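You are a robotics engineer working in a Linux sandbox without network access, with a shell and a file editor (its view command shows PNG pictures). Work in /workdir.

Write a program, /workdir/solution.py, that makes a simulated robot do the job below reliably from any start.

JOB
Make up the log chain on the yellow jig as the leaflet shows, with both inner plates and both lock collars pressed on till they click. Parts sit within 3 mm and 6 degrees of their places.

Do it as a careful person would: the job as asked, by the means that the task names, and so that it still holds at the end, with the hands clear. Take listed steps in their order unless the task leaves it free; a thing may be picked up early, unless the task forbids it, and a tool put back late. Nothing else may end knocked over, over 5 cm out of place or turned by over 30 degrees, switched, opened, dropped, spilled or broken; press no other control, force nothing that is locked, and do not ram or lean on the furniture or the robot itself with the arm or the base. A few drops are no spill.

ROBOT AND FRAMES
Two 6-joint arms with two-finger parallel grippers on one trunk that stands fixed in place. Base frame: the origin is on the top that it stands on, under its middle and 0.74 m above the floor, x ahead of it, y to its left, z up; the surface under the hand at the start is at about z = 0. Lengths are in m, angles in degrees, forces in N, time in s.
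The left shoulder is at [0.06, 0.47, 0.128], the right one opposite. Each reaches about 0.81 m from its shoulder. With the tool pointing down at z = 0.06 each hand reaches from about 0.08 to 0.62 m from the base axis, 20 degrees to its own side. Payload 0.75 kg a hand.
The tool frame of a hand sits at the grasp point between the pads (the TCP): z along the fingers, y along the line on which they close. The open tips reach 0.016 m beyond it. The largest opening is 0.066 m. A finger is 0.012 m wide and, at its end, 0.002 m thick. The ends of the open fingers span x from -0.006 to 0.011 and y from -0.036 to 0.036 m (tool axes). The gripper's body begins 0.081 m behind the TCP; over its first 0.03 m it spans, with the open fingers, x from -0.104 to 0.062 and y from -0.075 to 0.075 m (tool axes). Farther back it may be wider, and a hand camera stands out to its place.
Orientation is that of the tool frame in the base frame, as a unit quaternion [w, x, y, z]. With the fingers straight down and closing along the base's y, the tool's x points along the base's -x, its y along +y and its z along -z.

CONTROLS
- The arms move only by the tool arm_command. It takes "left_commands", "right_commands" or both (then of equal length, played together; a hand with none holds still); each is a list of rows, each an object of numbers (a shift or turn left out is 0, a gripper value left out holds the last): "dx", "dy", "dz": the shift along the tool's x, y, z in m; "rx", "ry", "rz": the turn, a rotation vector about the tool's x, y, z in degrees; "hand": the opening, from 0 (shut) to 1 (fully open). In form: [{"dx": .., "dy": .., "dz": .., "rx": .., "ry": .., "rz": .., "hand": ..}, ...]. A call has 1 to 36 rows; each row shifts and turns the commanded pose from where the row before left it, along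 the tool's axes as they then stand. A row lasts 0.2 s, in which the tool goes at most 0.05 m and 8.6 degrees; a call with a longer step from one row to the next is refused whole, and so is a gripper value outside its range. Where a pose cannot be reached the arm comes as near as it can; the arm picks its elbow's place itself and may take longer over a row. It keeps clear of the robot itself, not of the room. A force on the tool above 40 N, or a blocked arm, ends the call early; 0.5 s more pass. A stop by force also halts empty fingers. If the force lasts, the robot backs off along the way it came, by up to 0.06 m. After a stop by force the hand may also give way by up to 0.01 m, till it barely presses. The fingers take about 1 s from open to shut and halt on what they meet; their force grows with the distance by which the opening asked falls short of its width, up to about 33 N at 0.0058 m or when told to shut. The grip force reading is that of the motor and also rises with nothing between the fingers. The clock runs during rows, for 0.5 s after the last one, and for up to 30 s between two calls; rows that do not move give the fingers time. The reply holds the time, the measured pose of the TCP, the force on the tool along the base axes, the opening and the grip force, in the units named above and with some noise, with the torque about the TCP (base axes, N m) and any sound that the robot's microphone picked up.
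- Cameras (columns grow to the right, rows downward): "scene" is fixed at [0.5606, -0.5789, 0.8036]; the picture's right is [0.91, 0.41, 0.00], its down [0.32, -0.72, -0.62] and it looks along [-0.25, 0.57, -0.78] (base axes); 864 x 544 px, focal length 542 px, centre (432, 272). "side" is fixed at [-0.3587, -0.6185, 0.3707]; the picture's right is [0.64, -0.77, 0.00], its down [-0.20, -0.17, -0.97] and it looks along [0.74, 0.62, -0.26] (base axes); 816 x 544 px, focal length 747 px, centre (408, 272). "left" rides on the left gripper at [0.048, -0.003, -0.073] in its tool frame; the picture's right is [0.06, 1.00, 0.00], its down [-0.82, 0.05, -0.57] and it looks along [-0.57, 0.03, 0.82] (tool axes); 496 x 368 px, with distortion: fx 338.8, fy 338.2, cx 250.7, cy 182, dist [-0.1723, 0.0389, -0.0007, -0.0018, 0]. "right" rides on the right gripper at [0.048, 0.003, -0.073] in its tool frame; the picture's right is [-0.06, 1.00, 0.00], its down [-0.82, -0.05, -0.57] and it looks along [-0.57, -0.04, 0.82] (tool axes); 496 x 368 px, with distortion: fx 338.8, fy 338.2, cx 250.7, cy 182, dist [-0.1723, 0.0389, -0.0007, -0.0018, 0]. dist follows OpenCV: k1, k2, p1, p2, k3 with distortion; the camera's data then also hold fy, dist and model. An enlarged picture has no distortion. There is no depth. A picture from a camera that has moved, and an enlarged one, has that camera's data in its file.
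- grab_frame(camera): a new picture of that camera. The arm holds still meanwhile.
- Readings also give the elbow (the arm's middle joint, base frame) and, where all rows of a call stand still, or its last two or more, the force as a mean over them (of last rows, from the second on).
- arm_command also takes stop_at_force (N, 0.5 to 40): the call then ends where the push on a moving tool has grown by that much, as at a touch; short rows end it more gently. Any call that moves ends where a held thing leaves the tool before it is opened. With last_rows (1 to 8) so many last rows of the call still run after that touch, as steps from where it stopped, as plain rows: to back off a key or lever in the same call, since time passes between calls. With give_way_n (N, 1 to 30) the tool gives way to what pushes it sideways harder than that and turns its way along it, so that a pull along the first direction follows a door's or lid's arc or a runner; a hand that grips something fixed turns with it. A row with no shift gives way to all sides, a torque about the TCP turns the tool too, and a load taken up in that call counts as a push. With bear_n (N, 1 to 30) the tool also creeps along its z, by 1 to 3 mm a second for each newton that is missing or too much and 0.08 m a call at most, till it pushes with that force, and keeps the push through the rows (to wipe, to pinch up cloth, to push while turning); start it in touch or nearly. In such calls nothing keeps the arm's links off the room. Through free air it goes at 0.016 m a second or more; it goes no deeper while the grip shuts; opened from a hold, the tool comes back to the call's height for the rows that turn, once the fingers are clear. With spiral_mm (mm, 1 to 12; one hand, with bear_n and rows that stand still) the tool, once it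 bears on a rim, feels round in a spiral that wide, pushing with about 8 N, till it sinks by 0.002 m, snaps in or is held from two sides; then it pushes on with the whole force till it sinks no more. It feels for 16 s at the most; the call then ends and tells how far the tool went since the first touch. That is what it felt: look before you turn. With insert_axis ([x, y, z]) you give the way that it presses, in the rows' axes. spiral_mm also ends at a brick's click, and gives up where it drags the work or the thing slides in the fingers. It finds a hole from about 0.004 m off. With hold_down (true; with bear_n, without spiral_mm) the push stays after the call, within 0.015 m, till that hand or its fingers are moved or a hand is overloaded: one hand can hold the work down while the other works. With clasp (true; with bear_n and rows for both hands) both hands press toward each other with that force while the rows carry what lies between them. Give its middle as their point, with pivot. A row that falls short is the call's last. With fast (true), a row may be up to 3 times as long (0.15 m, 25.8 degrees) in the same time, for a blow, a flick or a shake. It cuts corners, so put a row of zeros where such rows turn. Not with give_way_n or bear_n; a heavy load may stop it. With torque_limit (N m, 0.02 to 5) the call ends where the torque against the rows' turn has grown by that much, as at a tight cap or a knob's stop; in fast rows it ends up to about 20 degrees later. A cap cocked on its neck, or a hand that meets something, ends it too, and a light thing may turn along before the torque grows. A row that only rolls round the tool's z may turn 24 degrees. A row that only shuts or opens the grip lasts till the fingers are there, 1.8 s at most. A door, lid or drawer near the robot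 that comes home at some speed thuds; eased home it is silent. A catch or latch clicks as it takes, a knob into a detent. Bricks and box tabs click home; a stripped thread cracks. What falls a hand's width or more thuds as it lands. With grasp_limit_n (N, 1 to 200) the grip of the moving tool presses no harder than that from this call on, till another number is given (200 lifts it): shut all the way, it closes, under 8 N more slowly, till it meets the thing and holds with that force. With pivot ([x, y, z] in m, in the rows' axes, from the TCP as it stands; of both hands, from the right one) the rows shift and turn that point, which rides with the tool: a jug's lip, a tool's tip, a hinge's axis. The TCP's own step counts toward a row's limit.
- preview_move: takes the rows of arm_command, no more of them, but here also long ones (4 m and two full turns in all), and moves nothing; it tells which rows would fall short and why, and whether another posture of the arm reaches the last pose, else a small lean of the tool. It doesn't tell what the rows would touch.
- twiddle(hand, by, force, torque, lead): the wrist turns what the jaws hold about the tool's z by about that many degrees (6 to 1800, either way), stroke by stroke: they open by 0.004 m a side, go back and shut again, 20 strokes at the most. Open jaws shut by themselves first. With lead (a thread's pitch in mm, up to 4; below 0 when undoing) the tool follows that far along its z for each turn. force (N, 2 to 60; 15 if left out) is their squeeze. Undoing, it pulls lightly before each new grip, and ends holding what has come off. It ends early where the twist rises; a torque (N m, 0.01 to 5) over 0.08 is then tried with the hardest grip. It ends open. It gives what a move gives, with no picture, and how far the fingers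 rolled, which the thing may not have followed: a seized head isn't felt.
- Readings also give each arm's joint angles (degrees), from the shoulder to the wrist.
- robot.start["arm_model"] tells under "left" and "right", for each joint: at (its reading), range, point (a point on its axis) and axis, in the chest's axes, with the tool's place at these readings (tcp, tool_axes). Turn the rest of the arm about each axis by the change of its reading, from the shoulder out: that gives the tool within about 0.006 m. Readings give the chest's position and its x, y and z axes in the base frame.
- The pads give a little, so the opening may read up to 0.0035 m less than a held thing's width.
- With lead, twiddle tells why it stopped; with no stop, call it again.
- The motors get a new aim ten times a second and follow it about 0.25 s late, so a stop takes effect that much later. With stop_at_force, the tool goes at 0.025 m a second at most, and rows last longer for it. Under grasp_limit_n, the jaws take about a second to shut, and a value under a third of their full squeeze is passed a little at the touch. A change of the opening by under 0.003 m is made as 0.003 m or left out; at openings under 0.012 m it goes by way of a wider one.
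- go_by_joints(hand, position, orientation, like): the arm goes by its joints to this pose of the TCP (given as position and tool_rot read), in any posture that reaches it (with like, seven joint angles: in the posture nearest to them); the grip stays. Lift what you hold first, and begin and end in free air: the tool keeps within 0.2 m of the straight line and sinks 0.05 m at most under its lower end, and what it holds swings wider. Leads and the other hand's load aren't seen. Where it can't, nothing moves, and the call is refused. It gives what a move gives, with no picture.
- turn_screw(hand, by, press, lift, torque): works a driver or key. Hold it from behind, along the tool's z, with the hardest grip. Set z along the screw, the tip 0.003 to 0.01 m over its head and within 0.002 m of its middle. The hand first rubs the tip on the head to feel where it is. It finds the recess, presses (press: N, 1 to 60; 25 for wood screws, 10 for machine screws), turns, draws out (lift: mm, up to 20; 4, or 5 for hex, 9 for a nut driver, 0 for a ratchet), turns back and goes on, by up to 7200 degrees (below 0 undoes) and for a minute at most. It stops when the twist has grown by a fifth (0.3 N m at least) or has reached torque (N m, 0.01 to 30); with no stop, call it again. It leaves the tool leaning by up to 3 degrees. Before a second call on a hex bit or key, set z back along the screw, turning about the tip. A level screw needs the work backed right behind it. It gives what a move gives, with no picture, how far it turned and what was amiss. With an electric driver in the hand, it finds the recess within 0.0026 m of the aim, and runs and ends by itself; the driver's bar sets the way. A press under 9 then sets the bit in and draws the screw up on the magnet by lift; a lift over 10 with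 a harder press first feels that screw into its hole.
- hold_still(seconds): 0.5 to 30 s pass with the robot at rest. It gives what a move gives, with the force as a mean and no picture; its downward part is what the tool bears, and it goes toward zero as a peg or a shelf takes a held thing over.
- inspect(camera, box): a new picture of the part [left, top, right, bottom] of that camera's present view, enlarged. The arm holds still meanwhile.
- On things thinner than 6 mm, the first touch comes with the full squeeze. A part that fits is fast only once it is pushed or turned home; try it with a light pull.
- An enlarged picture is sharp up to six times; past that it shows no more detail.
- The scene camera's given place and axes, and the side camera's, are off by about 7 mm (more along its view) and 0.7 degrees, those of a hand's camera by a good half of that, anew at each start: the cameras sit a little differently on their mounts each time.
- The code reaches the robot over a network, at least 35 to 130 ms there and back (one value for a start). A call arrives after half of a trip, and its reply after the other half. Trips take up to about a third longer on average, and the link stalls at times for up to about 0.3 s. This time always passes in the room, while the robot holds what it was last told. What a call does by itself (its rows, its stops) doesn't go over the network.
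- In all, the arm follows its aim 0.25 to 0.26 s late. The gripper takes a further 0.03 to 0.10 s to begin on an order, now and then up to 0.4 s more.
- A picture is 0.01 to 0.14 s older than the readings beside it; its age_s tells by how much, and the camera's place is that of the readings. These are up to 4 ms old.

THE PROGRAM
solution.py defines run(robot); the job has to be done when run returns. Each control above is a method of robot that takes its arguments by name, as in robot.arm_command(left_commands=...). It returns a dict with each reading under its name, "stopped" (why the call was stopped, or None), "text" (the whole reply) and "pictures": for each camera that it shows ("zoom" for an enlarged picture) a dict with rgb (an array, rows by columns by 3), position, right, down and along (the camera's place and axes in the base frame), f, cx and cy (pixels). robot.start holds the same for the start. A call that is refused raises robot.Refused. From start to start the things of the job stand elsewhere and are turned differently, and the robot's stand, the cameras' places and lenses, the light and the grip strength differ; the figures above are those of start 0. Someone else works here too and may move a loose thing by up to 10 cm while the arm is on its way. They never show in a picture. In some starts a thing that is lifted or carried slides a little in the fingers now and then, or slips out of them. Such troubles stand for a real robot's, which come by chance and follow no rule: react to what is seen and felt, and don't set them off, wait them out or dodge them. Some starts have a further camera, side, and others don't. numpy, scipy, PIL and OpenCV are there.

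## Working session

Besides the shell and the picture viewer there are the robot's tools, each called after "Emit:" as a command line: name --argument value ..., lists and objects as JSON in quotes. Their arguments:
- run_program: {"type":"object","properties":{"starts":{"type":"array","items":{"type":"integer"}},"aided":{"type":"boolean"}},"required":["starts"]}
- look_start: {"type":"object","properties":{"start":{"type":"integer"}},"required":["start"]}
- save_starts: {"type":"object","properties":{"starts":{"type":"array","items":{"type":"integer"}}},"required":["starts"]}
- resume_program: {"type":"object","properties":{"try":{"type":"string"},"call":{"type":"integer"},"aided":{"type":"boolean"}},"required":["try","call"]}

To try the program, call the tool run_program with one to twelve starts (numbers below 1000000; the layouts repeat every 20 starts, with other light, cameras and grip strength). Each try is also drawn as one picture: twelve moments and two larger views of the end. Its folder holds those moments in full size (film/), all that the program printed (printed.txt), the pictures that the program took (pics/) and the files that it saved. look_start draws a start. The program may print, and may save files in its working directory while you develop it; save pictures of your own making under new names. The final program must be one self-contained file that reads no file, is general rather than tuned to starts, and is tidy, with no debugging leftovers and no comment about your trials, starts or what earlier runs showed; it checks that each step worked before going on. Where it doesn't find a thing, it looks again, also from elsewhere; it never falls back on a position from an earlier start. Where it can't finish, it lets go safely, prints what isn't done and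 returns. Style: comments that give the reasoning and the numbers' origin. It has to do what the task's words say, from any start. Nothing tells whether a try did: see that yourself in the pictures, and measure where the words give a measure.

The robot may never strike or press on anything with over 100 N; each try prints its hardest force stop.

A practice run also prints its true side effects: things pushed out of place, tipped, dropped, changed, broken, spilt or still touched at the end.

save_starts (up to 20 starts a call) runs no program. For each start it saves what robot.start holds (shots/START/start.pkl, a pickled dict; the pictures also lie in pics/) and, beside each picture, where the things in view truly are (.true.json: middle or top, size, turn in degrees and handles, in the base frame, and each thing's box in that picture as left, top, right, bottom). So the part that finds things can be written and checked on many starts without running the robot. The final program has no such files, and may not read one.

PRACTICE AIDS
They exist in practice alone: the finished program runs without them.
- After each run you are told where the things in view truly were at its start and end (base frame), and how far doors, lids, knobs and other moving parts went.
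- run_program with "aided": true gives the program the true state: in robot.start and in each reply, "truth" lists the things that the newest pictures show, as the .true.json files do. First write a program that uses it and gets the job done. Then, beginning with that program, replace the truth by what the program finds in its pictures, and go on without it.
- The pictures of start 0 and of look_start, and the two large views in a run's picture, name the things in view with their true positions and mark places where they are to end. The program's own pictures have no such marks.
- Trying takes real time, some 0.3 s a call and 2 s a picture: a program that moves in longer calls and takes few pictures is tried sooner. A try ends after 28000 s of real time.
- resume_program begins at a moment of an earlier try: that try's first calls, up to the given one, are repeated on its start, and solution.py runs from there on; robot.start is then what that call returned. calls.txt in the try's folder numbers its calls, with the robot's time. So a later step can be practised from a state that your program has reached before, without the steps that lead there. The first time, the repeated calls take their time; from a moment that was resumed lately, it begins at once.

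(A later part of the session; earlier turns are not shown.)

```bash
cd /workdir && cat src/b_vision.py
```

```text
class Shape:
    """A rigid thing in its own frame: convex solids with upright round holes
    (to tell what hides what) and the edges that a picture shows of it."""

    def __init__(self):
        self.solids, self.tubes = [], []
        self.points, self.tangents = np.empty((0, 3)), np.empty((0, 3))
        self.corners = np.empty((0, 3))

    def solid(self, corners, holes=()):
        planes = np.unique(ConvexHull(corners).equations.round(4), axis=0)
        middle = corners.mean(axis=0)
        self.solids.append((planes, holes, corners, middle, np.linalg.norm(corners - middle, axis=1).max()))
        self.corners = np.vstack([self.corners, corners])
        self.reach = np.linalg.norm(self.corners, axis=1).max()
        return self

    def edge(self, line):
        """Sample a polyline about every mm; short ones more densely."""
        line = np.asarray(line, float)
        steps = np.diff(line, axis=0)
        run = np.r_[0, np.cumsum(np.linalg.norm(steps, axis=1))]
        count = max(round(run[-1]), min(48, round(3 * run[-1])))
        at = (np.arange(count) + 0.5) / count * run[-1]
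        i = np.searchsorted(run, at) - 1
        self.points = np.vstack([self.points, line[i] + unit(steps[i]) * (at - run[i])[:, None]])
        self.tangents = np.vstack([self.tangents, unit(steps[i])])
        return self

    def loop(self, outline, z):
        return self.edge(raised(np.vstack([outline, outline[:1]]), z))

    def slab(self, outline, bottom, top, holes=()):
        self.solid(np.vstack([raised(outline, bottom), raised(outline, top)]), holes)
        for z in (bottom, top):
            self.loop(outline, z)
            for x, y, radius in holes:
                self.loop(circle(x, y, radius), z)
        return self

    def turned(self, x, radius, bottom, top, bevel, foot_bevel=0, bore=0, bore_bevel=0):
        """A pin or ring round the upright line through (x, 0)."""
        rims = [(radius, bottom + foot_bevel), (radius, top - bevel), (radius - bevel, top)]
        self.solid(np.vstack([raised(circle(x, 0, r, 20), z) for r, z in rims]), [(x, 0, bore)] if bore else ())
        if bore:
            rims += [(bore + bore_bevel, top), (bore, top - bore_bevel), (bore, bottom + bore_bevel)]
        for r, z in rims:
            self.loop(circle(x, 0, r), z)
        self.tubes.append((x, radius, bottom + foot_bevel, top - bevel))
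        return self

    def cloud(self):
        """Points over the shape, for judging clearance: corners, edges and the flanks of round pieces."""
        flanks = [raised(circle(x, 0, radius, 8), z) for x, radius, bottom, top in self.tubes
                  for z in np.arange(bottom, top, 6)]
        points = np.vstack([self.corners, self.points, *flanks])
        return points[np.unique((points // 3).astype(int), axis=0, return_index=True)[1]]

    def edges_from(self, eye):
        """Edge points and tangents, with the flanks of round pieces as seen from the eye."""
        points, tangents = [self.points], [self.tangents]
        for x, radius, bottom, top in self.tubes:
            away = eye[:2] - (x, 0)
            spread = math.acos(min(1, radius / max(np.linalg.norm(away), 1e-6)))
            heights = np.linspace(bottom, top, 26)[1:-1] if top - bottom > 5 else np.empty(0)
            for angle in (heading(away) - spread, heading(away) + spread):
                points.append(np.outer(heights, Z) + (x + radius * math.cos(angle), radius * math.sin(angle), 0))
                tangents.append(np.tile(Z, (len(heights), 1)))
        return np.vstack(points), np.vstack(tangents)

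    def hides(self, points, eye, margin=-0.08):
        """Which of the lines from the points to the eye pass through the shape.
        The solids are taken a hair smaller, so that none hides its own edges."""
        hidden = np.zeros(len(points), bool)
        rays = eye - points
        for planes, holes, _, middle, radius in self.solids:
            share = np.clip(np.sum((middle - points) * rays, axis=1) / np.sum(rays * rays, axis=1), 0, 1)
            near = np.flatnonzero(~hidden & (np.linalg.norm(points + share[:, None] * rays - middle, axis=1)
                                             < radius + max(margin, 0)))
            if not len(near):
                continue
            height = points[near] @ planes[:, :3].T + planes[:, 3] - margin
            slope = rays[near] @ planes[:, :3].T
            slope[np.abs(slope) < 1e-9] = 1e-9
            crossing = -height / slope
            enter = np.maximum(np.where(slope < 0, crossing, 0).max(axis=1), 0)
            leave = np.minimum(np.where(slope > 0, crossing, 1).min(axis=1), 1)
            hit = enter < leave
            for x, y, bore in holes:
                ends = [np.linalg.norm(points[near, :2] + t[:, None] * rays[near, :2] - (x, y), axis=1)
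                        for t in (enter, leave)]
                hit &= np.maximum(*ends) > bore - margin
            hidden[near[hit]] = True
        return hidden


def circle(x, y, radius, sides=48):
    angles = np.arange(sides) * 2 * math.pi / sides
    return np.c_[x + radius * np.cos(angles), y + radius * np.sin(angles)]


def rectangle(x0, x1, y0, y1):
    return np.array([[x0, y0], [x1, y0], [x1, y1], [x0, y1]], float)


def stadium(half_pitch, radius, sides=10):
    angles = np.linspace(-math.pi / 2, math.pi / 2, sides + 1)
    end = np.c_[half_pitch + radius * np.cos(angles), radius * np.sin(angles)]
    return np.vstack([end, -end])


def raised(outline, z):
    return np.c_[outline, np.full(len(outline), float(z))]


def sureness(shift, degrees):
    """The information matrix of a pose with these standard deviations."""
    return np.diag(1 / np.r_[np.ones(3) * shift, np.ones(3) * degrees * DEG] ** 2)


class Body:
    """A shape at a pose."""

    def __init__(self, shape, at):
        self.shape, self.pose = shape, at

    def hides(self, points, eye, **how):
        back = inverse(self.pose)
        return self.shape.hides(carry(back, points), carry(back, eye), **how)

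    def may_hide(self, other, eye):
        """Whether the balls round the two bodies overlap as seen from the eye."""
        rays = [body.pose[:3, 3] - eye for body in (self, other)]
        spread = sum(math.asin(min(1, body.shape.reach / np.linalg.norm(ray))) for body, ray in zip((self, other), rays))
        return spread > 90 * DEG or unit(rays[0]) @ unit(rays[1]) > math.cos(spread)

    def placed(self, points):
        return carry(self.pose, points)

    def distance(self, points, enough):
        """How far the nearest of the points is from the body (a little too low near its corners)."""
        local = carry(inverse(self.pose), points)
        corners = self.shape.corners
        local = local[np.all((local > corners.min(axis=0) - enough) & (local < corners.max(axis=0) + enough), axis=1)]
        return min((local @ planes[:, :3].T + planes[:, 3]).max(axis=1).min(initial=enough)
                   for planes, *_ in self.shape.solids)


class Room:
    """The bodies that a hand has to keep clear of. What doesn't rise above
    the floor is left out, so the fingertips may come down on that."""

    def __init__(self, bodies, floor=0.0):
        self.floor = floor
        cloud = np.vstack([np.empty((0, 3)), *(body.placed(body.shape.cloud) for body in bodies)])
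        self.cloud = cloud[cloud[:, 2] > floor + 1.2]
        self.planes, boxes = [], []
        for body in bodies:
            for planes, _, corners, *_ in body.shape.solids:
                corners = body.placed(corners)
                if corners[:, 2].max() > floor + 1.2:
                    self.planes.append(planes @ inverse(body.pose))
                    boxes.append([corners.min(axis=0), corners.max(axis=0)])
        self.boxes = np.reshape(boxes, (-1, 2, 3))

    def clearance(self, bodies, enough=20):
        least = enough
        for body in bodies:
            points = body.placed(body.shape.cloud)
            near = np.all((self.boxes[:, 0] < points.max(axis=0) + least) & (self.boxes[:, 1] > points.min(axis=0) - least), axis=1)
            for planes in itertools.compress(self.planes, near):
                least = min(least, (planes[:, :3] @ points.T + planes[:, 3:]).max(axis=0).min())
            least = min(least, body.distance(self.cloud, max(least, 1)))
        return least


def lowest(bodies):
    return min(body.placed(body.shape.corners)[:, 2].min() for body in bodies)


class View:
    """An undistorted picture and the pose of its camera (x right, y down, z along)."""

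    def __init__(self, picture, at, table=None):
        self.rgb, self.pose = picture["rgb"], at
        self.table = table                   # the table's colour in this camera
        # Pixel centres lie at half numbers in the camera's data, at whole ones in the array.
        self.f, self.centre = picture["f"], np.array([picture["cx"], picture["cy"]]) - 0.5
        self.size = np.array(self.rgb.shape[1::-1])
        smooth = cv2.GaussianBlur(self.rgb.astype(np.float32), (0, 0), 0.7)
        self.gx = cv2.Sobel(smooth, cv2.CV_32F, 1, 0, scale=1 / 8)
        self.gy = cv2.Sobel(smooth, cv2.CV_32F, 0, 1, scale=1 / 8)
        # Most of a picture is flat, so the median gradient measures its grain.
        self.grain = max(float(np.median(np.linalg.norm(self.gx[::3, ::3], axis=2))), 0.5)
        self.blinds = []                     # bodies that only hide: the fingers
        self.blurred = {}

    def project(self, points):
        local = carry(inverse(self.pose), points)
        return local[..., :2] / np.maximum(local[..., 2:], 1) * self.f + self.centre

    def rays(self, pixels):
        flat = (np.asarray(pixels, float) - self.centre) / self.f
        return np.concatenate([flat, np.ones_like(flat[..., :1])], axis=-1) @ self.pose[:3, :3].T

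    def on_level(self, pixels, z):
        rays = self.rays(pixels)
        return self.pose[:3, 3] + rays * ((z - self.pose[2, 3]) / rays[..., 2:])

    def from_above(self, corner, size, z, step=1.0):
        """The picture laid on a level: an array indexed [x, y] from that corner on,
        and which of it the camera sees past the fingers."""
        first = carry(inverse(self.pose), [*corner, z])
        local = (first + step * np.arange(size[0])[:, None, None] * self.pose[0, :3]).astype(np.float32) \
            + (step * np.arange(size[1])[:, None] * self.pose[1, :3]).astype(np.float32)
        pixels = local[..., :2] / np.maximum(local[..., 2:], 1) * np.float32(self.f) + self.centre.astype(np.float32)
        free = np.ones(self.rgb.shape[:2], np.uint8)
        for blind in self.blinds:
            for _, _, corners, *_ in blind.shape.solids:
                outline = cv2.convexHull(self.project(blind.placed(corners)).astype(np.int32))
                cv2.polylines(cv2.fillConvexPoly(free, outline, 0), [outline], True, 0, 5)
        if step not in self.blurred:
            fineness = step * self.f / np.linalg.norm(self.pose[:3, 3] - self.on_level(self.centre, 0))
            self.blurred[step] = cv2.GaussianBlur(self.rgb, (0, 0), max(0.6, 0.5 * fineness)).astype(np.float32)
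        return (cv2.remap(self.blurred[step], pixels, None, cv2.INTER_LINEAR, borderMode=cv2.BORDER_REPLICATE),
                cv2.remap(free, pixels, None, cv2.INTER_NEAREST) > 0)

    def holds(self, pixels, border=3):
        return np.all((pixels > border) & (pixels < self.size - 1 - border), axis=-1)

    def visible_edges(self, body, scene, spacing=5):
        """Points of the body's edges that the camera can see, about so many pixels
        apart: in the body's frame, in the picture, their normals there, and what
        share they are of those that it would see with nothing in the way."""
        eye = self.pose[:3, 3]
        own_eye = carry(inverse(body.pose), eye)
        points, tangents = body.shape.edges_from(own_eye)
        every = max(1, round(spacing * np.linalg.norm(own_eye) / self.f))
        points, tangents = points[::every], tangents[::every]
        facing = ~body.shape.hides(points, own_eye)
        world = body.placed(points)
        pixels = self.project(world)
        seen = np.flatnonzero(facing & self.holds(pixels))
        for other in scene:
            if other is not body and other.may_hide(body, eye):
                seen = seen[~other.hides(world[seen], eye)]
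        for blind in self.blinds:
            seen = seen[~blind.hides(world[seen], eye, margin=0.6)]
        along = unit(self.project(carry(body.pose, points[seen] + 0.1 * tangents[seen])) - pixels[seen])
        return points[seen], pixels[seen], along[:, ::-1] * (1, -1), len(seen) / max(facing.sum(), 1)

    def contrast(self, pixels, normals, reach):
        """How steeply the colour changes across an edge, in units of the grain,
        at each half pixel along its normal."""
        offsets = np.arange(-2 * reach, 2 * reach + 1) / 2
        along = normals[:, ::-1] * (-1, 1)
        line = pixels[:, None] + offsets[:, None] * normals[:, None]
        gx = gy = 0
        for shift in (-2, 0, 2):
            where = (line + shift * along[:, None]).astype(np.float32)
            gx = gx + cv2.remap(self.gx, where, None, cv2.INTER_CUBIC) / 3
            gy = gy + cv2.remap(self.gy, where, None, cv2.INTER_CUBIC) / 3
        across, lengthwise = (np.linalg.norm(gx * d[:, None, :1] + gy * d[:, None, 1:], axis=2)
                              for d in (normals, along))
        return offsets, across / self.grain, lengthwise / self.grain

    def edge_candidates(self, pixels, normals, reach):
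        """For each point the four likeliest edges along its normal: offset and weight."""
        offsets, across, lengthwise = self.contrast(pixels, normals, reach)
        before, peak, after = across[:, :-2], across[:, 1:-1], across[:, 2:]
        found = (peak > before) & (peak >= after)
        where = offsets[1:-1] + 0.25 * (after - before) / np.maximum(2 * peak - before - after, 1e-6) * found
        # An edge counts half at 2.5 grains, and less if it runs across the model's.
        strength = np.maximum(peak - 1.5 * lengthwise[:, 1:-1], 0) * found
        weight = strength ** 3 / (strength ** 3 + 2.5 ** 3)
        best = np.argsort(-weight * np.exp(-(where / reach) ** 2), axis=1)[:, :4]
        return np.take_along_axis(where, best, 1), np.take_along_axis(weight, best, 1)

    def support(self, body, scene):
        """The share of the body's visible edges that the picture shows, and the share that is visible."""
        _, pixels, normals, visible = self.visible_edges(body, scene)
        if len(pixels) < 8:
            return 0.0, 0.0
        where, weight = self.edge_candidates(pixels, normals, 3)
        hits = np.max(weight * np.exp(-0.5 * (where / 0.9) ** 2), axis=1)
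        # The four directions count about alike, so long straight sides can't outvote the rest.
        directions = np.round(np.arctan2(*normals.T) / (45 * DEG)).astype(int) % 4
        counts = np.bincount(directions, minlength=4) + len(hits) / 100
        return float(np.average(np.bincount(directions, hits, 4) / counts, weights=counts ** 0.3)), visible

    def tinted(self, rgb, tint):
        """Which of these colours have the tint: ranges of red over green and of green
        over blue, as logarithms and taken against the table, which undoes the colour cast."""
        chroma = -np.diff(np.log(rgb + 8.0) - np.log(self.table + 8.0))
        return np.all((chroma > np.array(tint)[:, 0]) & (chroma < np.array(tint)[:, 1]), axis=-1) | (rgb[..., 1] > 245)

    def colours(self, points):
        return cv2.remap(self.rgb, self.project(points).astype(np.float32)[None], None, cv2.INTER_LINEAR)[0]


def fit(views, scene, free, used=None, reaches=(8, 3)):
    """Move what is free until the edges of the bodies in `used` (default: the
    scene) lie on the pictures'. `free` maps a body, or a view for its camera,
    to the information matrix of its present pose. Returns the information
    that the pictures alone gave, six rows for each of `free` in turn."""
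    start = {thing: thing.pose.copy() for thing in free}
    columns = {thing: slice(6 * i, 6 * i + 6) for i, thing in enumerate(free)}
    prior = block_diag(*free.values())
    gained = np.zeros_like(prior)
    for reach in reaches:
        found = []
        for view, body in itertools.product(views, scene if used is None else used):
            points, pixels, normals, _ = view.visible_edges(body, scene)
            if not len(points):
                continue
            to_camera = inverse(view.pose) @ body.pose
            local = carry(to_camera, points)
            pull = np.c_[normals, -np.sum(normals * local[:, :2], axis=1) / local[:, 2]] * view.f / local[:, 2:]
            slope = np.zeros((len(points), len(prior)))
            if view in free:
                slope[:, columns[view]] = -np.c_[pull, np.cross(local, pull)]
            if body in free:
                own = pull @ to_camera[:3, :3]
                slope[:, columns[body]] = np.c_[own, np.cross(points, own)]
            found.append((slope, *view.edge_candidates(pixels, normals, reach)))
        if not found:
            break
        slope, where, weight = map(np.vstack, zip(*found))
        drift = np.concatenate([six(inverse(start[thing]) @ thing.pose) for thing in free])
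        step = np.zeros(len(prior))
        # Each point is shared out among its candidates, ever more narrowly.
        for width in np.geomspace(reach / 2, max(0.6, reach / 8), 12):
            share = weight * np.exp(-0.5 * ((where - (slope @ step)[:, None]) / width) ** 2)
            share /= share.sum(axis=1, keepdims=True) + 0.25
            # Neighbouring points err together, so each counts as good to twice the width.
            share /= (2 * width) ** 2
            gained = slope.T @ (slope * share.sum(axis=1)[:, None])
            step = np.linalg.solve(gained + prior, slope.T @ np.sum(share * where, axis=1) - prior @ drift)
        for thing in free:
            thing.pose = thing.pose @ pose(step[columns[thing]][:3], step[columns[thing]][3:])
    return gained


class Sweep:
    """A search for shapes over a rectangle of the table, on a grid of the given step."""

    def __init__(self, view, area, step, margin):
        self.view, self.step, self.margin = view, step, math.ceil(margin / step)
        self.corner = area[0]
        self.size = np.ceil((area[1] - area[0]) / step).astype(int) + 1
        self.middle = np.r_[area.mean(axis=0), 0]
        self.fields = {}

    def field(self, z):
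        """The picture's edges laid on a level, as complex numbers of at most unit size
        at twice their normal's angle: those along a model's edge add up, others cancel."""
        if z not in self.fields:
            image, seen = self.view.from_above(self.corner - self.margin * self.step,
                                               self.size + 2 * self.margin, z, self.step)
            slopes = cv2.Sobel(image, cv2.CV_32F, 0, 1) + 1j * cv2.Sobel(image, cv2.CV_32F, 1, 0)
            field = np.einsum("ijk,ijk->ij", slopes, slopes)
            # An edge counts half where it is three times as steep as the wood's usual grain.
            usual = np.median(np.abs(field[seen][::3])) if seen.any() else 0
            self.fields[z] = (field / (np.abs(field) + 9 * usual + 10) * seen).astype(np.complex64)
        return self.fields[z]

    def match(self, shape, stance):
        """At each place of the grid, the share of the shape's edges that the picture shows."""
        eye = self.view.pose[:3, 3] - self.middle
        points, tangents = shape.edges_from(carry(inverse(stance), eye))
        every = max(1, len(points) // 100)
        points, tangents = points[::every], tangents[::every]
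        seen = ~shape.hides(points, carry(inverse(stance), eye))
        points, tangents = carry(stance, points[seen]), tangents[seen] @ stance[:3, :3].T
        # Points slide along their line of sight on to a few levels.
        rays = (eye - points) / (eye - points)[:, 2:]
        levels = np.round(points[:, 2] / (4 * self.step)) * 4 * self.step
        cells = np.round((points + rays * (levels - points[:, 2])[:, None])[:, :2] / self.step).astype(int)
        along = unit((tangents - rays * tangents[:, 2:])[:, :2])
        weights = -(along @ (1, -1j)).astype(np.complex64) ** 2
        total = np.zeros(self.size, np.complex64)
        # With their mean taken off, the wood's parallel lines score nothing.
        for z, (i, j), weight in zip(levels, np.clip(cells + self.margin, 0, 2 * self.margin), weights - weights.mean()):
            total += self.field(z)[i:i + self.size[0], j:j + self.size[1]] * weight
        return total.real / len(points)

    def candidates(self, kind, stances, count):
        """The best matches that lie apart: score and pose."""
        scores, which = np.zeros(self.size, np.float32), np.zeros(self.size, int)
        for i, stance in enumerate(stances):
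            match = self.match(kind.shape, stance)
            which[match > scores] = i
            scores = np.maximum(scores, match)
        if kind.tint:
            image, _ = self.view.from_above(self.corner, self.size, 8, self.step)
            near = cv2.blur(self.view.tinted(image, kind.tint).astype(np.float32), (int(2 * kind.radius / self.step),) * 2)
            scores *= np.minimum(near / 0.12, 1)
        for _ in range(count):
            i, j = np.unravel_index(scores.argmax(), scores.shape)
            if scores[i, j] < 0.2:
                return
            yield pose([*(self.corner + self.step * np.array([i, j])), 0]) @ stances[which[i, j]]
            scores[max(i - 5, 0):i + 6, max(j - 5, 0):j + 6] = 0
```

```bash
cd /workdir && cat src/c_kin.py src/d_parts.py
```

```text
class Linkage:
    """One arm as its motors read it: waist, shoulder, elbow, forearm roll,
    wrist pitch and wrist roll, the last three meeting in one point."""

    MOVING = [0, 1, 3, 4, 5, 6]          # the robot lists a seventh, fixed joint
    AXES = np.array([Z, Y, Y, Z, Y, Z])

    def __init__(self, start, side):
        model = start["arm_model"][side]
        chest = pose(np.array(start["chest position"]) * 1000,
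                     nearest_rotation(np.array(start["chest axes"]).T))
        points = carry(chest, np.array(model["point"])[self.MOVING] * 1000)
        axes = np.array(model["axis"])[self.MOVING] @ chest[:3, :3].T
        at = np.array(model["at"])[self.MOVING] * DEG
        tool = chest @ pose(np.array(model["tcp"]) * 1000,
                            nearest_rotation(np.array(model["tool_axes"]).T))
        self.shoulder, elbow, wrist = points[1], points[2], points[4]
        upper, fore = elbow - self.shoulder, wrist - elbow
        self.lengths = np.linalg.norm([upper, fore, tool[:3, 3] - wrist], axis=1)
        # Own angles: the heading of the arm's plane, then turns about the axes
        # above, all zero with the arm stretched straight up.
        across = np.cross(Z, unit((wrist - self.shoulder) * [1, 1, 0]))
        own = np.array([Z, across, across, unit(fore), axes[4] * np.sign(axes[4] @ across), tool[:3, 2]])
        self.signs = np.sign(np.sum(own * axes, axis=1))
        self.zeros = np.zeros(6)
        self.zeros = self.solve(tool, near=np.zeros(6)) - self.signs * at
        ends = self.zeros[:, None] + self.signs[:, None] * np.array(model["range"])[self.MOVING] * DEG
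        self.low, self.high = ends.min(axis=1), ends.max(axis=1)

    def angles(self, readings):
        return self.zeros + self.signs * np.array(readings)[self.MOVING] * DEG

    def chain(self, q):
        """The tool's pose, and a point on and the direction of each joint's axis."""
        rotation, point = np.eye(3), self.shoulder
        points, axes = np.empty((6, 3)), np.empty((6, 3))
        for i, length in enumerate((0, self.lengths[0], self.lengths[1], 0, 0, self.lengths[2])):
            points[i], axes[i] = point, rotation @ self.AXES[i]
            rotation = rotation @ turn(self.AXES[i] * q[i])
            point = point + rotation[:, 2] * length
        return pose(point, rotation), points, axes

    def tool(self, q):
        return self.chain(q)[0]

    def jacobian(self, q):
        tool, points, axes = self.chain(q)
        return np.vstack([np.cross(axes, tool[:3, 3] - points).T, axes.T])

    def solve(self, tool, near=None):
        """Joint angles (elbow up, wrist bent down) for a pose; None beyond reach."""
        a, b, c = self.lengths
        w = tool[:3, 3] - c * tool[:3, 2] - self.shoulder
        cosine = (w @ w - a * a - b * b) / (2 * a * b)
        if abs(cosine) > 1:
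            return None
        elbow = math.acos(cosine)
        shoulder = math.atan2(math.hypot(w[0], w[1]), w[2]) - math.atan2(b * math.sin(elbow), a + b * cosine)
        r = (turn(Z * heading(w)) @ turn(Y * (shoulder + elbow))).T @ tool[:3, :3]
        q = np.array([heading(w), shoulder, elbow, math.atan2(r[1, 2], r[0, 2]),
                      math.acos(np.clip(r[2, 2], -1, 1)), math.atan2(r[2, 1], -r[2, 0])])
        centre = self.zeros if near is None else near
        q[[0, 5]] = centre[[0, 5]] + wrapped(q[[0, 5]] - centre[[0, 5]])
        return q


# Sizes of the kit, measured in enlarged pictures. Each part's frame has its
# origin in the middle of its underside, x along its length and z up.
HALF_PITCH, PLATE_RADIUS, PLATE = 33.0, 15.8, 4.0
ENDS = (-HALF_PITCH, HALF_PITCH)
OUTLINE = stadium(HALF_PITCH, PLATE_RADIUS)
SPUR_TIP = 39.8
SPUR = np.array([[22, PLATE_RADIUS], [5, SPUR_TIP], [-5, SPUR_TIP], [-22, PLATE_RADIUS]])
JIG_TOP, RIB_TOP, PAD_TOP, PEG_TOP, RAIL_TOP = 12.0, 15.7, 16.3, 42.6, 12.0
PIN_RADIUS, PIN_TOP, BUSH_RADIUS, BUSH_TOP = 5.45, 57.0, 8.2, 35.0
SHIM_TOP = 2.0


def plate_shape(bore=0):
    return Shape().slab(OUTLINE, 0, PLATE, [(x, 0, bore) for x in ENDS] if bore else ())


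def link_shape(radius, top, bevel, bore=0):
    link = plate_shape(bore)
    for x in ENDS:
        link.turned(x, radius, PLATE, top, bevel, 0, bore, bevel)
    return link


def jig_shape():
    jig = Shape().slab(rectangle(-134.4, 134.4, -35.5, 35.5), 0, JIG_TOP)
    for side in (-1, 1):
        jig.slab(rectangle(side * 50.4, side * 119.5, -18.5, 18.5), JIG_TOP, PAD_TOP)
        jig.slab(rectangle(-41.5, 41.5, side * 17.3, side * 21.5), JIG_TOP, RIB_TOP)
        jig.turned(side * 3 * HALF_PITCH, 5.35, PAD_TOP, PEG_TOP, 2)
        for y in (-27, 27):
            jig.loop(circle(side * 125, y, 3.5), JIG_TOP + 1)
    return jig


def rails_shape(length, apart):
    rails = Shape()
    for y in (-apart / 2, apart / 2):
        rails.slab(rectangle(-length / 2, length / 2, y - 4, y + 4), 0, RAIL_TOP)
        for x in (5 - length / 2, length / 2 - 5):
            rails.loop(circle(x, y, 3.5), RAIL_TOP + 1)
    return rails


def leaflet_shape():
    face = np.array([[0, -210, 0], [0, 210, 0], [193, 210, 265], [193, -210, 265], [0, -210, 0]], float)
    return Shape().solid(np.vstack([face[:4], face[2:4] * (1, 1, 0)])).edge(face)


def stand_shape():
    """A block that holds another job's tools upright: a thick arbor, then a drill."""
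    stand = Shape().slab(rectangle(-19, 19, -135, 19), 0, 35)
    stand.turned(0, 13.5, 35, 58, 0.5).turned(0, 16.5, 58, 63.5, 1).turned(0, 8, 63.5, 116, 1.5)
    return stand.solid(np.vstack([raised(circle(0, -60, 3, 4), z) for z in (35, 114)]))


class Hold:
    """Two opposite sides of a part that the fingertips can pinch: the point midway between
    their top edges, how far apart and how high they are, and how unwelcome the hold is.
    A round one can be pinched from any side, the others only along the part's y."""

    def __init__(self, top, width, height, is_round=False, cost=0.0):
        self.top, self.width, self.height = np.array(top, float), width, height
        self.is_round, self.cost = is_round, cost


class Kind:
    """A sort of thing to look for. `period` is the turn in degrees after which it looks the
    same (0 if round), `face` holds points of its top, where its tint is judged, and `leans`
    the turns about its x and y with which it may lean on something."""

    def __init__(self, name, count, shape, period, face=(), tint=None, holds=(), leans=()):
        self.name, self.count, self.shape, self.period = name, count, shape, period
        self.face, self.tint, self.holds, self.leans = np.array(face), tint, holds, leans
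        self.centre = (shape.corners.min(axis=0) + shape.corners.max(axis=0)) / 2 * Z
        self.radius = np.linalg.norm(shape.corners[:, :2], axis=1).max()
        self.step = 1.25 if self.radius < 20 else 2.5 if self.radius < 100 else 3.5      # of the search's grid

    def turns(self):
        """The turns about its axis after which it fits the same place again."""
        return [pose(rotation=Z * yaw * DEG) for yaw in range(0, 360, self.period or 15)]

    def stances(self):
        """Poses over the origin in which it may rest: level, or leaning on a rail or the like."""
        yaws = np.arange(0, self.period or 1, min(6, 120 * self.step / self.radius))
        found = [pose(Z * z, Z * yaw * DEG) for yaw in yaws for z in ((0, RAIL_TOP) if self.leans else (0,))]
        for lean, yaw in itertools.product(self.leans, yaws if self.period else range(0, 360, 30)):
            found.append(self.grounded(turn(Z * yaw * DEG) @ turn(np.array([*lean, 0]) * DEG)))
        return found

    def grounded(self, rotation):
        """The pose over the origin in which it touches the table when turned so."""
        at = pose(-rotation @ self.centre, rotation)
        return lifted(at, -lowest([Body(self.shape, at)]))


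def ring_kind(name, count, tint, radius, height, bore, bevel=0, leans=()):
    shape = (Shape().turned(0, radius, 0, height, bevel, bevel, bore, bevel) if bevel
             else Shape().slab(circle(0, 0, radius), 0, height, [(0, 0, bore)]))
    return Kind(name, count, shape, 0, raised(circle(0, 0, (radius + bore) / 2, 16), height), tint,
                [Hold(Z * height, 2 * radius, height, is_round=True)], leans)


def link_kind(name, count, radius, top, bevel, bore=0):
    """A link hangs askew from a pin, so that hold serves only to bring it into the open."""
    by_a_pin = [Hold((x, 0, top), 2 * radius, top - PLATE, is_round=True, cost=3) for x in ENDS]
    return Kind(name, count, link_shape(radius, top, bevel, bore), 180, PLATE_FACE, STEEL, PLATE_HOLDS + by_a_pin)


# Tints against the wood (see View.tinted), each about twice as wide as what pictures show.
STEEL, BRASS = ((-0.3, 0.05), (-0.5, 0.05)), ((-0.12, 0.25), (0.06, 2))
RED, BLUE = ((0.25, 2), (-0.4, 0.3)), ((-2, -0.22), (-2, -0.25))
PLATE_FACE = raised(np.array(list(itertools.product(np.linspace(-20, 20, 7), (-9, 0, 9)))), PLATE)
PLATE_HOLDS = [Hold((x, 0, PLATE), 2 * PLATE_RADIUS, PLATE, cost=abs(x) / 12) for x in (0, -10, 10, -20, 20)]
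# The spur plate is taken from its back to the spur's tip, or else beside the spur.
SPUR_HOLDS = [Hold((0, (SPUR_TIP - PLATE_RADIUS) / 2, PLATE), SPUR_TIP + PLATE_RADIUS, PLATE),
              *(Hold((x, 0, PLATE), 2 * PLATE_RADIUS, PLATE, cost=2.5) for x in (-30, 30))]
# With one end on a rail a plate slopes by up to 14 degrees, with one side on it by twice that.
SLOPES, ROLLS = ((0, -13), (0, 13)), ((-27, 0), (27, 0))

PIN_LINK = link_kind("pin link", 1, PIN_RADIUS, PIN_TOP, 1.5)
BUSH_LINK = link_kind("bush link", 2, BUSH_RADIUS, BUSH_TOP, 0.6, 5.9)
ROLLER = ring_kind("roller", 4, STEEL, 14, 26, 9, 1)
INNER_PLATE = Kind("inner plate", 2, plate_shape(8.75), 180, PLATE_FACE, STEEL, PLATE_HOLDS, SLOPES + ROLLS)
SHIM = ring_kind("shim", 2, BRASS, 12.2, SHIM_TOP, 6.55, leans=((18, 0), (35, 0), (52, 0)))
SPUR_PLATE = Kind("spur plate", 1, plate_shape(5.9).slab(SPUR, 0, PLATE), 360, PLATE_FACE, RED, SPUR_HOLDS, SLOPES)
COLLAR = ring_kind("lock collar", 2, BLUE, 10.6, 11, 5.8, 1)
PARTS = (PIN_LINK, BUSH_LINK, ROLLER, INNER_PLATE, SHIM, SPUR_PLATE, COLLAR)

JIG = jig_shape()
LEAFLET = Kind("leaflet", 1, leaflet_shape(), 360)
FIXTURES = (Kind("plate rails", 1, rails_shape(240, 66), 180), Kind("shim rails", 1, rails_shape(110, 15), 180),
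            Kind("tool stand", 1, stand_shape(), 360))

PINCH = np.array([4.0, 0, 16])           # midway between the fingertips, in the tool frame
TIP_HALF_WIDTH, OPENING = 5.0, 66.0


@functools.lru_cache(maxsize=256)
def finger_shape(gap):
    """Both fingers in the tool frame: wedges, measured at the tip and 35 mm behind it."""
    tip = np.array([[9.1, 0, 16], [-1, 0, 16], [-1, 1.6, 16], [9.1, 1.6, 16]]) + Y * gap / 2
    middle = np.array([[15.7, 3.8, -19], [-13.8, 3.5, -19], [-14.3, 17, -19], [16, 17.3, -19]]) + Y * gap / 2
    fingers = Shape()
    for mirror in ((1, 1, 1), (1, -1, 1)):
        fingers.solid(np.vstack([tip, 2 * middle - tip]) * mirror).edge(np.vstack([tip, tip[:1]]) * mirror)
        for line in zip(tip * mirror, middle * mirror):
            fingers.edge(line)
    return fingers


def palm_shape():
    """The gripper's body, as the robot's description gives it, and the camera's housing."""
    body = np.array(list(itertools.product(np.linspace(-104, 62, 7), np.linspace(-75, 75, 6), (-81, -140))))
    camera = np.array(list(itertools.product((30, 55, 80), (-25, 0, 25), (-62, -110))), float)
    return Shape().solid(body).solid(camera)


PALM = palm_shape()


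def hand_at(tool, gap):
    return [Body(finger_shape(round(gap, 1)), tool), Body(PALM, tool)]


def column(x, y, radius, top):
    return Body(Shape().solid(np.vstack([raised(circle(0, 0, radius, 10), z) for z in (0, top)])), pose((x, y, 0)))
```

```bash
cd /workdir && cat src/e_arm.py
```

```text
class Setback(Exception):
    """A step didn't go as it should; the caller looks again and retries."""


def camera_pose(picture):
    axes = np.column_stack([picture["right"], picture["down"], picture["along"]])
    return pose(np.array(picture["position"]) * 1000, nearest_rotation(axes))


def cautious(information, shift, degrees):
    """A fit's information, allowing for errors that the fit cannot know of."""
    return np.linalg.inv(4 * np.linalg.inv(information + sureness(100, 30)) + np.linalg.inv(sureness(shift, degrees)))


def eased(start, end, pace=6):
    """Values from start to end, a row each: at most `pace` apart, slowly at first and last."""
    if abs(end - start) < 0.1:
        return [end]
    speeds = np.r_[0.5, np.ones(int(abs(end - start) / pace) + 1), 0.5, 0.2]
    return start + (end - start) * np.cumsum(speeds) / speeds.sum()


RUN_UP = 24                              # mm above its goal from where an exact approach begins
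LEANS = ((0, 0), (16, 0), (-16, 0), (0, 15), (0, -15), (32, 0), (-32, 0))


class Arm:
    """One arm with its hand camera. Poses are true ones over the table; joint
    angles are those that the motors read."""

    # What the readings leave out: where the arm's foot stands, an offset in each
    # joint (the waist's is part of the foot's) and how the camera sits on the hand.
    DOUBT = np.r_[40, 40, 8, np.array([0.7, 0.7, 5, 0.01, 1.2, 1.2, 4, 3, 2]) * DEG, [4] * 3, [0.4 * DEG] * 3]
    # The controller keeps the waist from turning over 76.5 degrees towards the trunk.
    INWARD = 74 * DEG

    def __init__(self, robot, side):
        self.robot, self.side = robot, side
        self.outward = 1 if side == "left" else -1
        self.linkage = Linkage(robot.start, side)
        self.take(robot.start)
        self.given_mount = inverse(self.linkage.tool(self.q)) @ camera_pose(robot.start["pictures"][side])
        self.sightings = []
        self.adopt(np.zeros(18))
        self.aim = self.q.copy()
        self.lag = np.zeros(6)
        self.held, self.in_hand = None, None         # a part and its pose in the tool frame
        self.table, self.parked = None, False
        # Room for the lag before each joint's end. The shoulder leans back no farther
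        # than over its own foot (a wall may be near), and the elbow is never straight.
        self.low, self.high = self.linkage.low + 4 * DEG, self.linkage.high - 3 * DEG
        self.low[1:5] = np.array([-14, 22, -75, 25]) * DEG
        self.high[3] = 75 * DEG
        self.low[0], self.high[0] = sorted((-self.outward * self.INWARD, self.outward * 45 * DEG))

    # ---- readings and calibration

    def take(self, reply):
        """Joint angles from all readings: the tool's place is finer than the angles' 0.1 degrees."""
        def reading(name):
            return np.array(reply[f"{self.side}_{name}"])

        q = self.linkage.angles(reading("joint angles"))
        tool = self.linkage.tool(q)
        misses = np.r_[reading("position") * 1000 - tool[:3, 3],
                       turn_of(quaternion_matrix(reading("tool_rot")) @ tool[:3, :3].T), np.zeros(6)]
        noise = np.r_[[0.1] * 3, [0.08 * DEG] * 3, [0.05 * DEG] * 6]
        slopes = np.vstack([self.linkage.jacobian(q), np.eye(6)])
        self.q = q + np.linalg.lstsq(slopes / noise[:, None], misses / noise, rcond=None)[0]
        self.gap, self.squeeze = reading("gripper_width") * 1000, reading("grasp_force")
        self.force = reading("force")
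        self.reply = reply

    def adopt(self, errors):
        self.errors = errors
        shoulder = pose(self.linkage.shoulder)
        self.foot = shoulder @ pose(errors[:3], errors[3:6]) @ inverse(shoulder)
        self.offsets = errors[6:12]
        self.mount = self.given_mount @ pose(errors[12:15], errors[15:])

    def tool(self, q=None):
        return self.foot @ self.linkage.tool((self.q if q is None else q) + self.offsets)

    def joints(self, tool):
        """The joint angles for a pose of the tool, or None if it can't be had."""
        q = self.linkage.solve(inverse(self.foot) @ tool, near=np.zeros(6))
        if q is None:
            return None
        q = q - self.offsets
        return q if np.all(q > self.low) and np.all(q < self.high) else None

    def misses(self, errors):
        """How far from their known poses the things were seen, in standard deviations."""
        self.adopt(errors)
        return np.array([root @ six((inverse(jig.pose) @ self.tool(q) if jig else np.eye(4)) @ self.mount @ seen)
                         for q, jig, seen, root in self.sightings])

    def learn(self, view, seen_at, information, jig=None):
        """Refit the errors with one more sighting: of the jig or, without one, of
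        the fingers, whose frame is the tool's."""
        trust = cautious(information, 0.5, 0.12) if jig else cautious(information, 0.1, 0.3)
        self.sightings.append((view.q, jig, inverse(view.pose) @ seen_at, np.linalg.cholesky(trust).T))
        self.calibrate()

    def calibrate(self):
        errors = self.errors
        for _ in range(4):
            now = self.misses(errors)
            slopes = np.stack([self.misses(errors + step) - now
                               for step in np.diag(self.DOUBT) * 1e-3], axis=-1) * 1e3
            weight = 1 / np.sqrt(1 + np.sum(now ** 2, axis=1) / 30)
            slopes = np.vstack([(slopes * weight[:, None, None]).reshape(-1, 18), np.eye(18)])
            misses = np.r_[(now * weight[:, None]).ravel(), errors / self.DOUBT]
            errors = errors - np.linalg.lstsq(slopes, misses, rcond=None)[0] * self.DOUBT
        self.adopt(errors)

    # ---- pictures

    def look(self, points=None):
        """A picture, enlarged to take in the given points."""
        box = np.array([[0, 0], [496, 368]])
        if points is not None:
            local = carry(inverse(self.tool() @ self.mount), points)
            flat = local[:, :2] / np.maximum(local[:, 2:], 1)
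            # The lens draws a point at radius r in by about 1 / (1 + 0.17 r^2).
            pixels = flat / (1 + 0.17 * np.minimum(np.sum(flat ** 2, axis=1, keepdims=True), 1.5)) * 338 + (250, 183)
            box = np.array([np.clip(pixels.min(axis=0) - 10, 0, box[1] - 90), np.clip(pixels.max(axis=0) + 10, 90, box[1])])
        picture = self.robot.inspect(camera=self.side, box=box.astype(int).ravel().tolist())["pictures"]["zoom"]
        q = self.linkage.solve(camera_pose(picture) @ inverse(self.given_mount), near=self.q)
        self.q = self.q if q is None else q
        view = View(picture, self.tool() @ self.mount, self.table)
        view.q, view.blinds = self.q, hand_at(self.tool(), self.gap)[:1]
        return view

    # ---- motion

    def sag(self, q):
        """The aim that makes up for the arm's weight: about 1.25 degrees in the
        shoulder at half a metre's reach, and 0.6 in the elbow under a level forearm."""
        fore = math.sin(q[1] + q[2])
        return np.array([0, -0.75 * (math.sin(q[1]) + fore), -0.6 * fore, 0, 0, 0]) * DEG

    def command(self, rows):
        self.take(self.robot.arm_command(**{self.side + "_commands": rows}))
        self.parked = False
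        trouble = self.reply["stopped"] or ("a pose was out of reach" if "out of reach" in self.reply["text"] else None)
        if trouble:
            self.regain_aim()
            raise Setback(trouble)

    def send(self, aims, gap=None):
        """One row for each aim, or more where a row would be too long."""
        rows, last = [], self.aim
        for aim in aims:
            step = six(inverse(self.linkage.tool(last)) @ self.linkage.tool(aim))
            count = 1 + int(max(np.linalg.norm(step[:3]) / 46, np.linalg.norm(step[3:]) / (8.2 * DEG)))
            tools = [self.linkage.tool(q) for q in np.linspace(last, aim, count + 1)]
            for before, after in zip(tools, tools[1:]):
                step = six(inverse(before) @ after) / np.repeat((1000, DEG), 3)
                rows.append(dict(zip(("dx", "dy", "dz", "rx", "ry", "rz"), step.tolist())))
            last = aim
        if gap is not None:
            rows[0]["hand"] = min(gap / OPENING, 1)
        for i in range(0, len(rows), 36):
            self.command(rows[i:i + 36])
        self.aim = last

    def set_gap(self, gap):
        """Open or shut the fingers. The second row covers the gripper's late start."""
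        self.command([{"hand": min(gap / OPENING, 1)}, {}])

    def regain_aim(self):
        """Rows are steps from the commanded pose, which is unknown at first and
        after a stop; a move by joints to where the tool is sets it anew."""
        self.lag = self.sag(self.q)
        self.aim = self.q + self.lag
        tool = self.linkage.tool(self.aim)
        vector = turn_of(tool)
        angle = np.linalg.norm(vector)
        try:
            self.take(self.robot.go_by_joints(
                hand=self.side, position=(tool[:3, 3] / 1000).tolist(), like=list(self.reply[self.side + "_joint angles"]),
                orientation=[math.cos(angle / 2), *(unit(vector) * math.sin(angle / 2)).tolist()]))
        except self.robot.Refused:
            self.aim = self.q.copy()

    def angles_for(self, tool):
        """Like joints(), for a pose near the present one, without the margins kept in planning."""
        q = self.linkage.solve(inverse(self.foot) @ tool, near=self.q)
        if q is None:
            raise Setback("a pose was out of reach")
        return q - self.offsets

    def run_through(self, tools):
        """Lead the tool through these poses, a row each, aiming off by the lag."""
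        self.send([self.angles_for(tool) + self.lag for tool in tools])

    def bodies(self, q=None, gap=None):
        """The hand and what it holds."""
        tool = self.tool(q)
        held = [Body(self.held.shape, tool @ self.in_hand)] if self.held else []
        return hand_at(tool, self.gap if gap is None else gap) + held

    def above(self, q, height):
        """Joint angles that put the lowest point of hand and load so high, as
        nearly straight above where q has them as the arm can."""
        tool = self.tool(q)
        rise = height - lowest(self.bodies(q))
        outward = unit((tool[:3, 3] - self.linkage.shoulder) * (1, 1, 0))
        for shift in sorted(range(-120, 130, 6), key=abs) if rise > 1 else ():
            higher = self.joints(pose(Z * rise + outward * shift) @ tool)
            if higher is not None:
                return higher
        return q

    def travel(self, goal, room, gap=None):
        """Go to these joint angles by the lowest arch that clears everything,
        if need be drawing the hand in on the way."""
        least = min(lowest(self.bodies(q)) for q in (self.q, goal))
        widest = max(self.gap, gap or 0)
        for tuck, height in itertools.product((0, 15, 30), np.arange(max(least, 20), 300, 12)):
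            ends = [self.above(q, height) for q in (self.q, goal)]
            corners = [ends[0], np.mean(ends, axis=0) + np.array([0, -1, 1.2, 0, -0.2, 0]) * tuck * DEG, ends[1]]
            if self.is_free(corners, room, widest):
                return self.glide([self.q, *corners[::1 if tuck else 2], goal], gap)
        raise Setback("there is no free way")

    def is_free(self, corners, room, gap):
        """Under way the tool may be 14 mm off its path; near the path's ends, where it is slow, less."""
        count = 2 + int(np.abs(np.diff(corners, axis=0)).max() / (3 * DEG))
        path = np.vstack([np.linspace(corners[0], corners[1], count), np.linspace(corners[1], corners[2], count)[1:]])
        places = np.array([self.tool(q)[:3, 3] for q in path])
        needed = np.minimum(*[room.clearance(self.bodies(path[i], gap)) - 2 + 0.5 * np.linalg.norm(places - places[i], axis=1)
                              for i in (0, -1)])
        return all(room.clearance(self.bodies(q, gap), 14) >= min(need, 14) and np.all(q > self.low - 3 * DEG)
                   for q, need in zip(path[1:], needed[1:]))

    def glide(self, corners, gap=None):
        """Run along a polyline of joint angles, easing in and out and slowing at its corners."""
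        aims = []
        for start, end in zip(corners, corners[1:]):
            step = six(inverse(self.linkage.tool(start)) @ self.linkage.tool(end))
            rows = max(np.linalg.norm(step[:3]) / 42, np.linalg.norm(step[3:]) / (7.6 * DEG), abs(end[5] - start[5]) / (9 * DEG))
            if rows > 0.05:
                speeds = np.r_[0.4, np.ones(math.ceil(rows - 0.5)), 0.4]
                aims += [q + self.sag(q) for q in start + np.outer(np.cumsum(speeds) / speeds.sum(), end - start)]
        self.send(aims + [corners[-1] + self.sag(corners[-1])], gap)
        self.lag = self.sag(corners[-1])

    def miss(self, goal, points):
        """How far sideways these points of the tool frame are from where the goal would put them."""
        return np.linalg.norm((carry(self.tool(), points) - carry(goal, points))[:, :2], axis=1).max()

    def settle(self, goal, points, tolerance, tries=5, shaft=0):
        """Bring the tool nearer to a pose than friction lets it stop by itself. Coming
        always from above and from the same side, each joint lags by the same amount,
        which the next try makes up for. The last `shaft` mm are straight down."""
        outward = (goal[:3, 3] - self.linkage.shoulder) * (1, 1, 0)
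        # The waist sticks within 0.3 degrees and the shoulder within up to 1 (9 mm), either way.
        away = Z * RUN_UP + np.cross(Z, outward) * 1.1 * DEG
        way = [Z * shaft + away * share for share in (0, 0.5, 1, 0.75, 0.45, 0.22, 0.08, 0)[0 if shaft else 1:]]
        way += [Z * height for height in eased(shaft, 0)]
        for attempt in range(tries):
            self.run_through([pose(offset) @ goal for offset in way])
            miss, high = self.miss(goal, points), self.tool()[2, 3] - goal[2, 3]
            good = miss < tolerance + 0.08 * attempt and abs(high) < 1.5
            if not good or tries == 1:
                self.lag = self.lag + (self.angles_for(goal) - self.q) * (1 if miss > 1.2 or abs(high) > 1.5 else 0.7)
            if good:
                break
        return miss

    def lower(self, start, goal, push=3.0):
        """Go straight down from start to goal, where it stops short aiming up to `push` mm
        deeper (about 1.2 N a mm). Returns how far above the goal the tool has stayed."""
        self.run_through([lifted(goal, height) for height in eased(start[2, 3] - goal[2, 3], 0)])
        deeper = 0
        while (short := self.tool()[2, 3] - goal[2, 3]) > 0.4 and deeper < push:
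            deeper = min(push, deeper + short + 0.2)
            self.run_through([lifted(goal, -deeper)])
        return short

    def rise(self, height):
        """Go straight up from where the tool is. The lag changes sides as the joints turn back."""
        start = self.tool()
        self.lag = 2 * self.sag(self.q) - self.lag
        self.lag[[0, 3, 5]] = 0
        self.run_through([lifted(start, height - rest) for rest in eased(height, 0, 12)])

    def stations(self, point, distance, sight):
        """Joint angles from which the camera sees a point so far away, `sight`
        degrees from the tool's axis (the fingertips are at 26), and the tool's lean."""
        ray = turn(-Y * sight * DEG) @ Z
        for (pitch, roll), yaw in itertools.product(LEANS, range(0, 360, 20)):
            rotation = turn(Z * yaw * DEG) @ DOWN @ turn(np.array([roll, pitch, 0]) * DEG)
            q = self.joints(pose(point - rotation @ (self.mount[:3, 3] + ray * distance), rotation))
            if q is not None:
                yield q, (pitch, roll)
```

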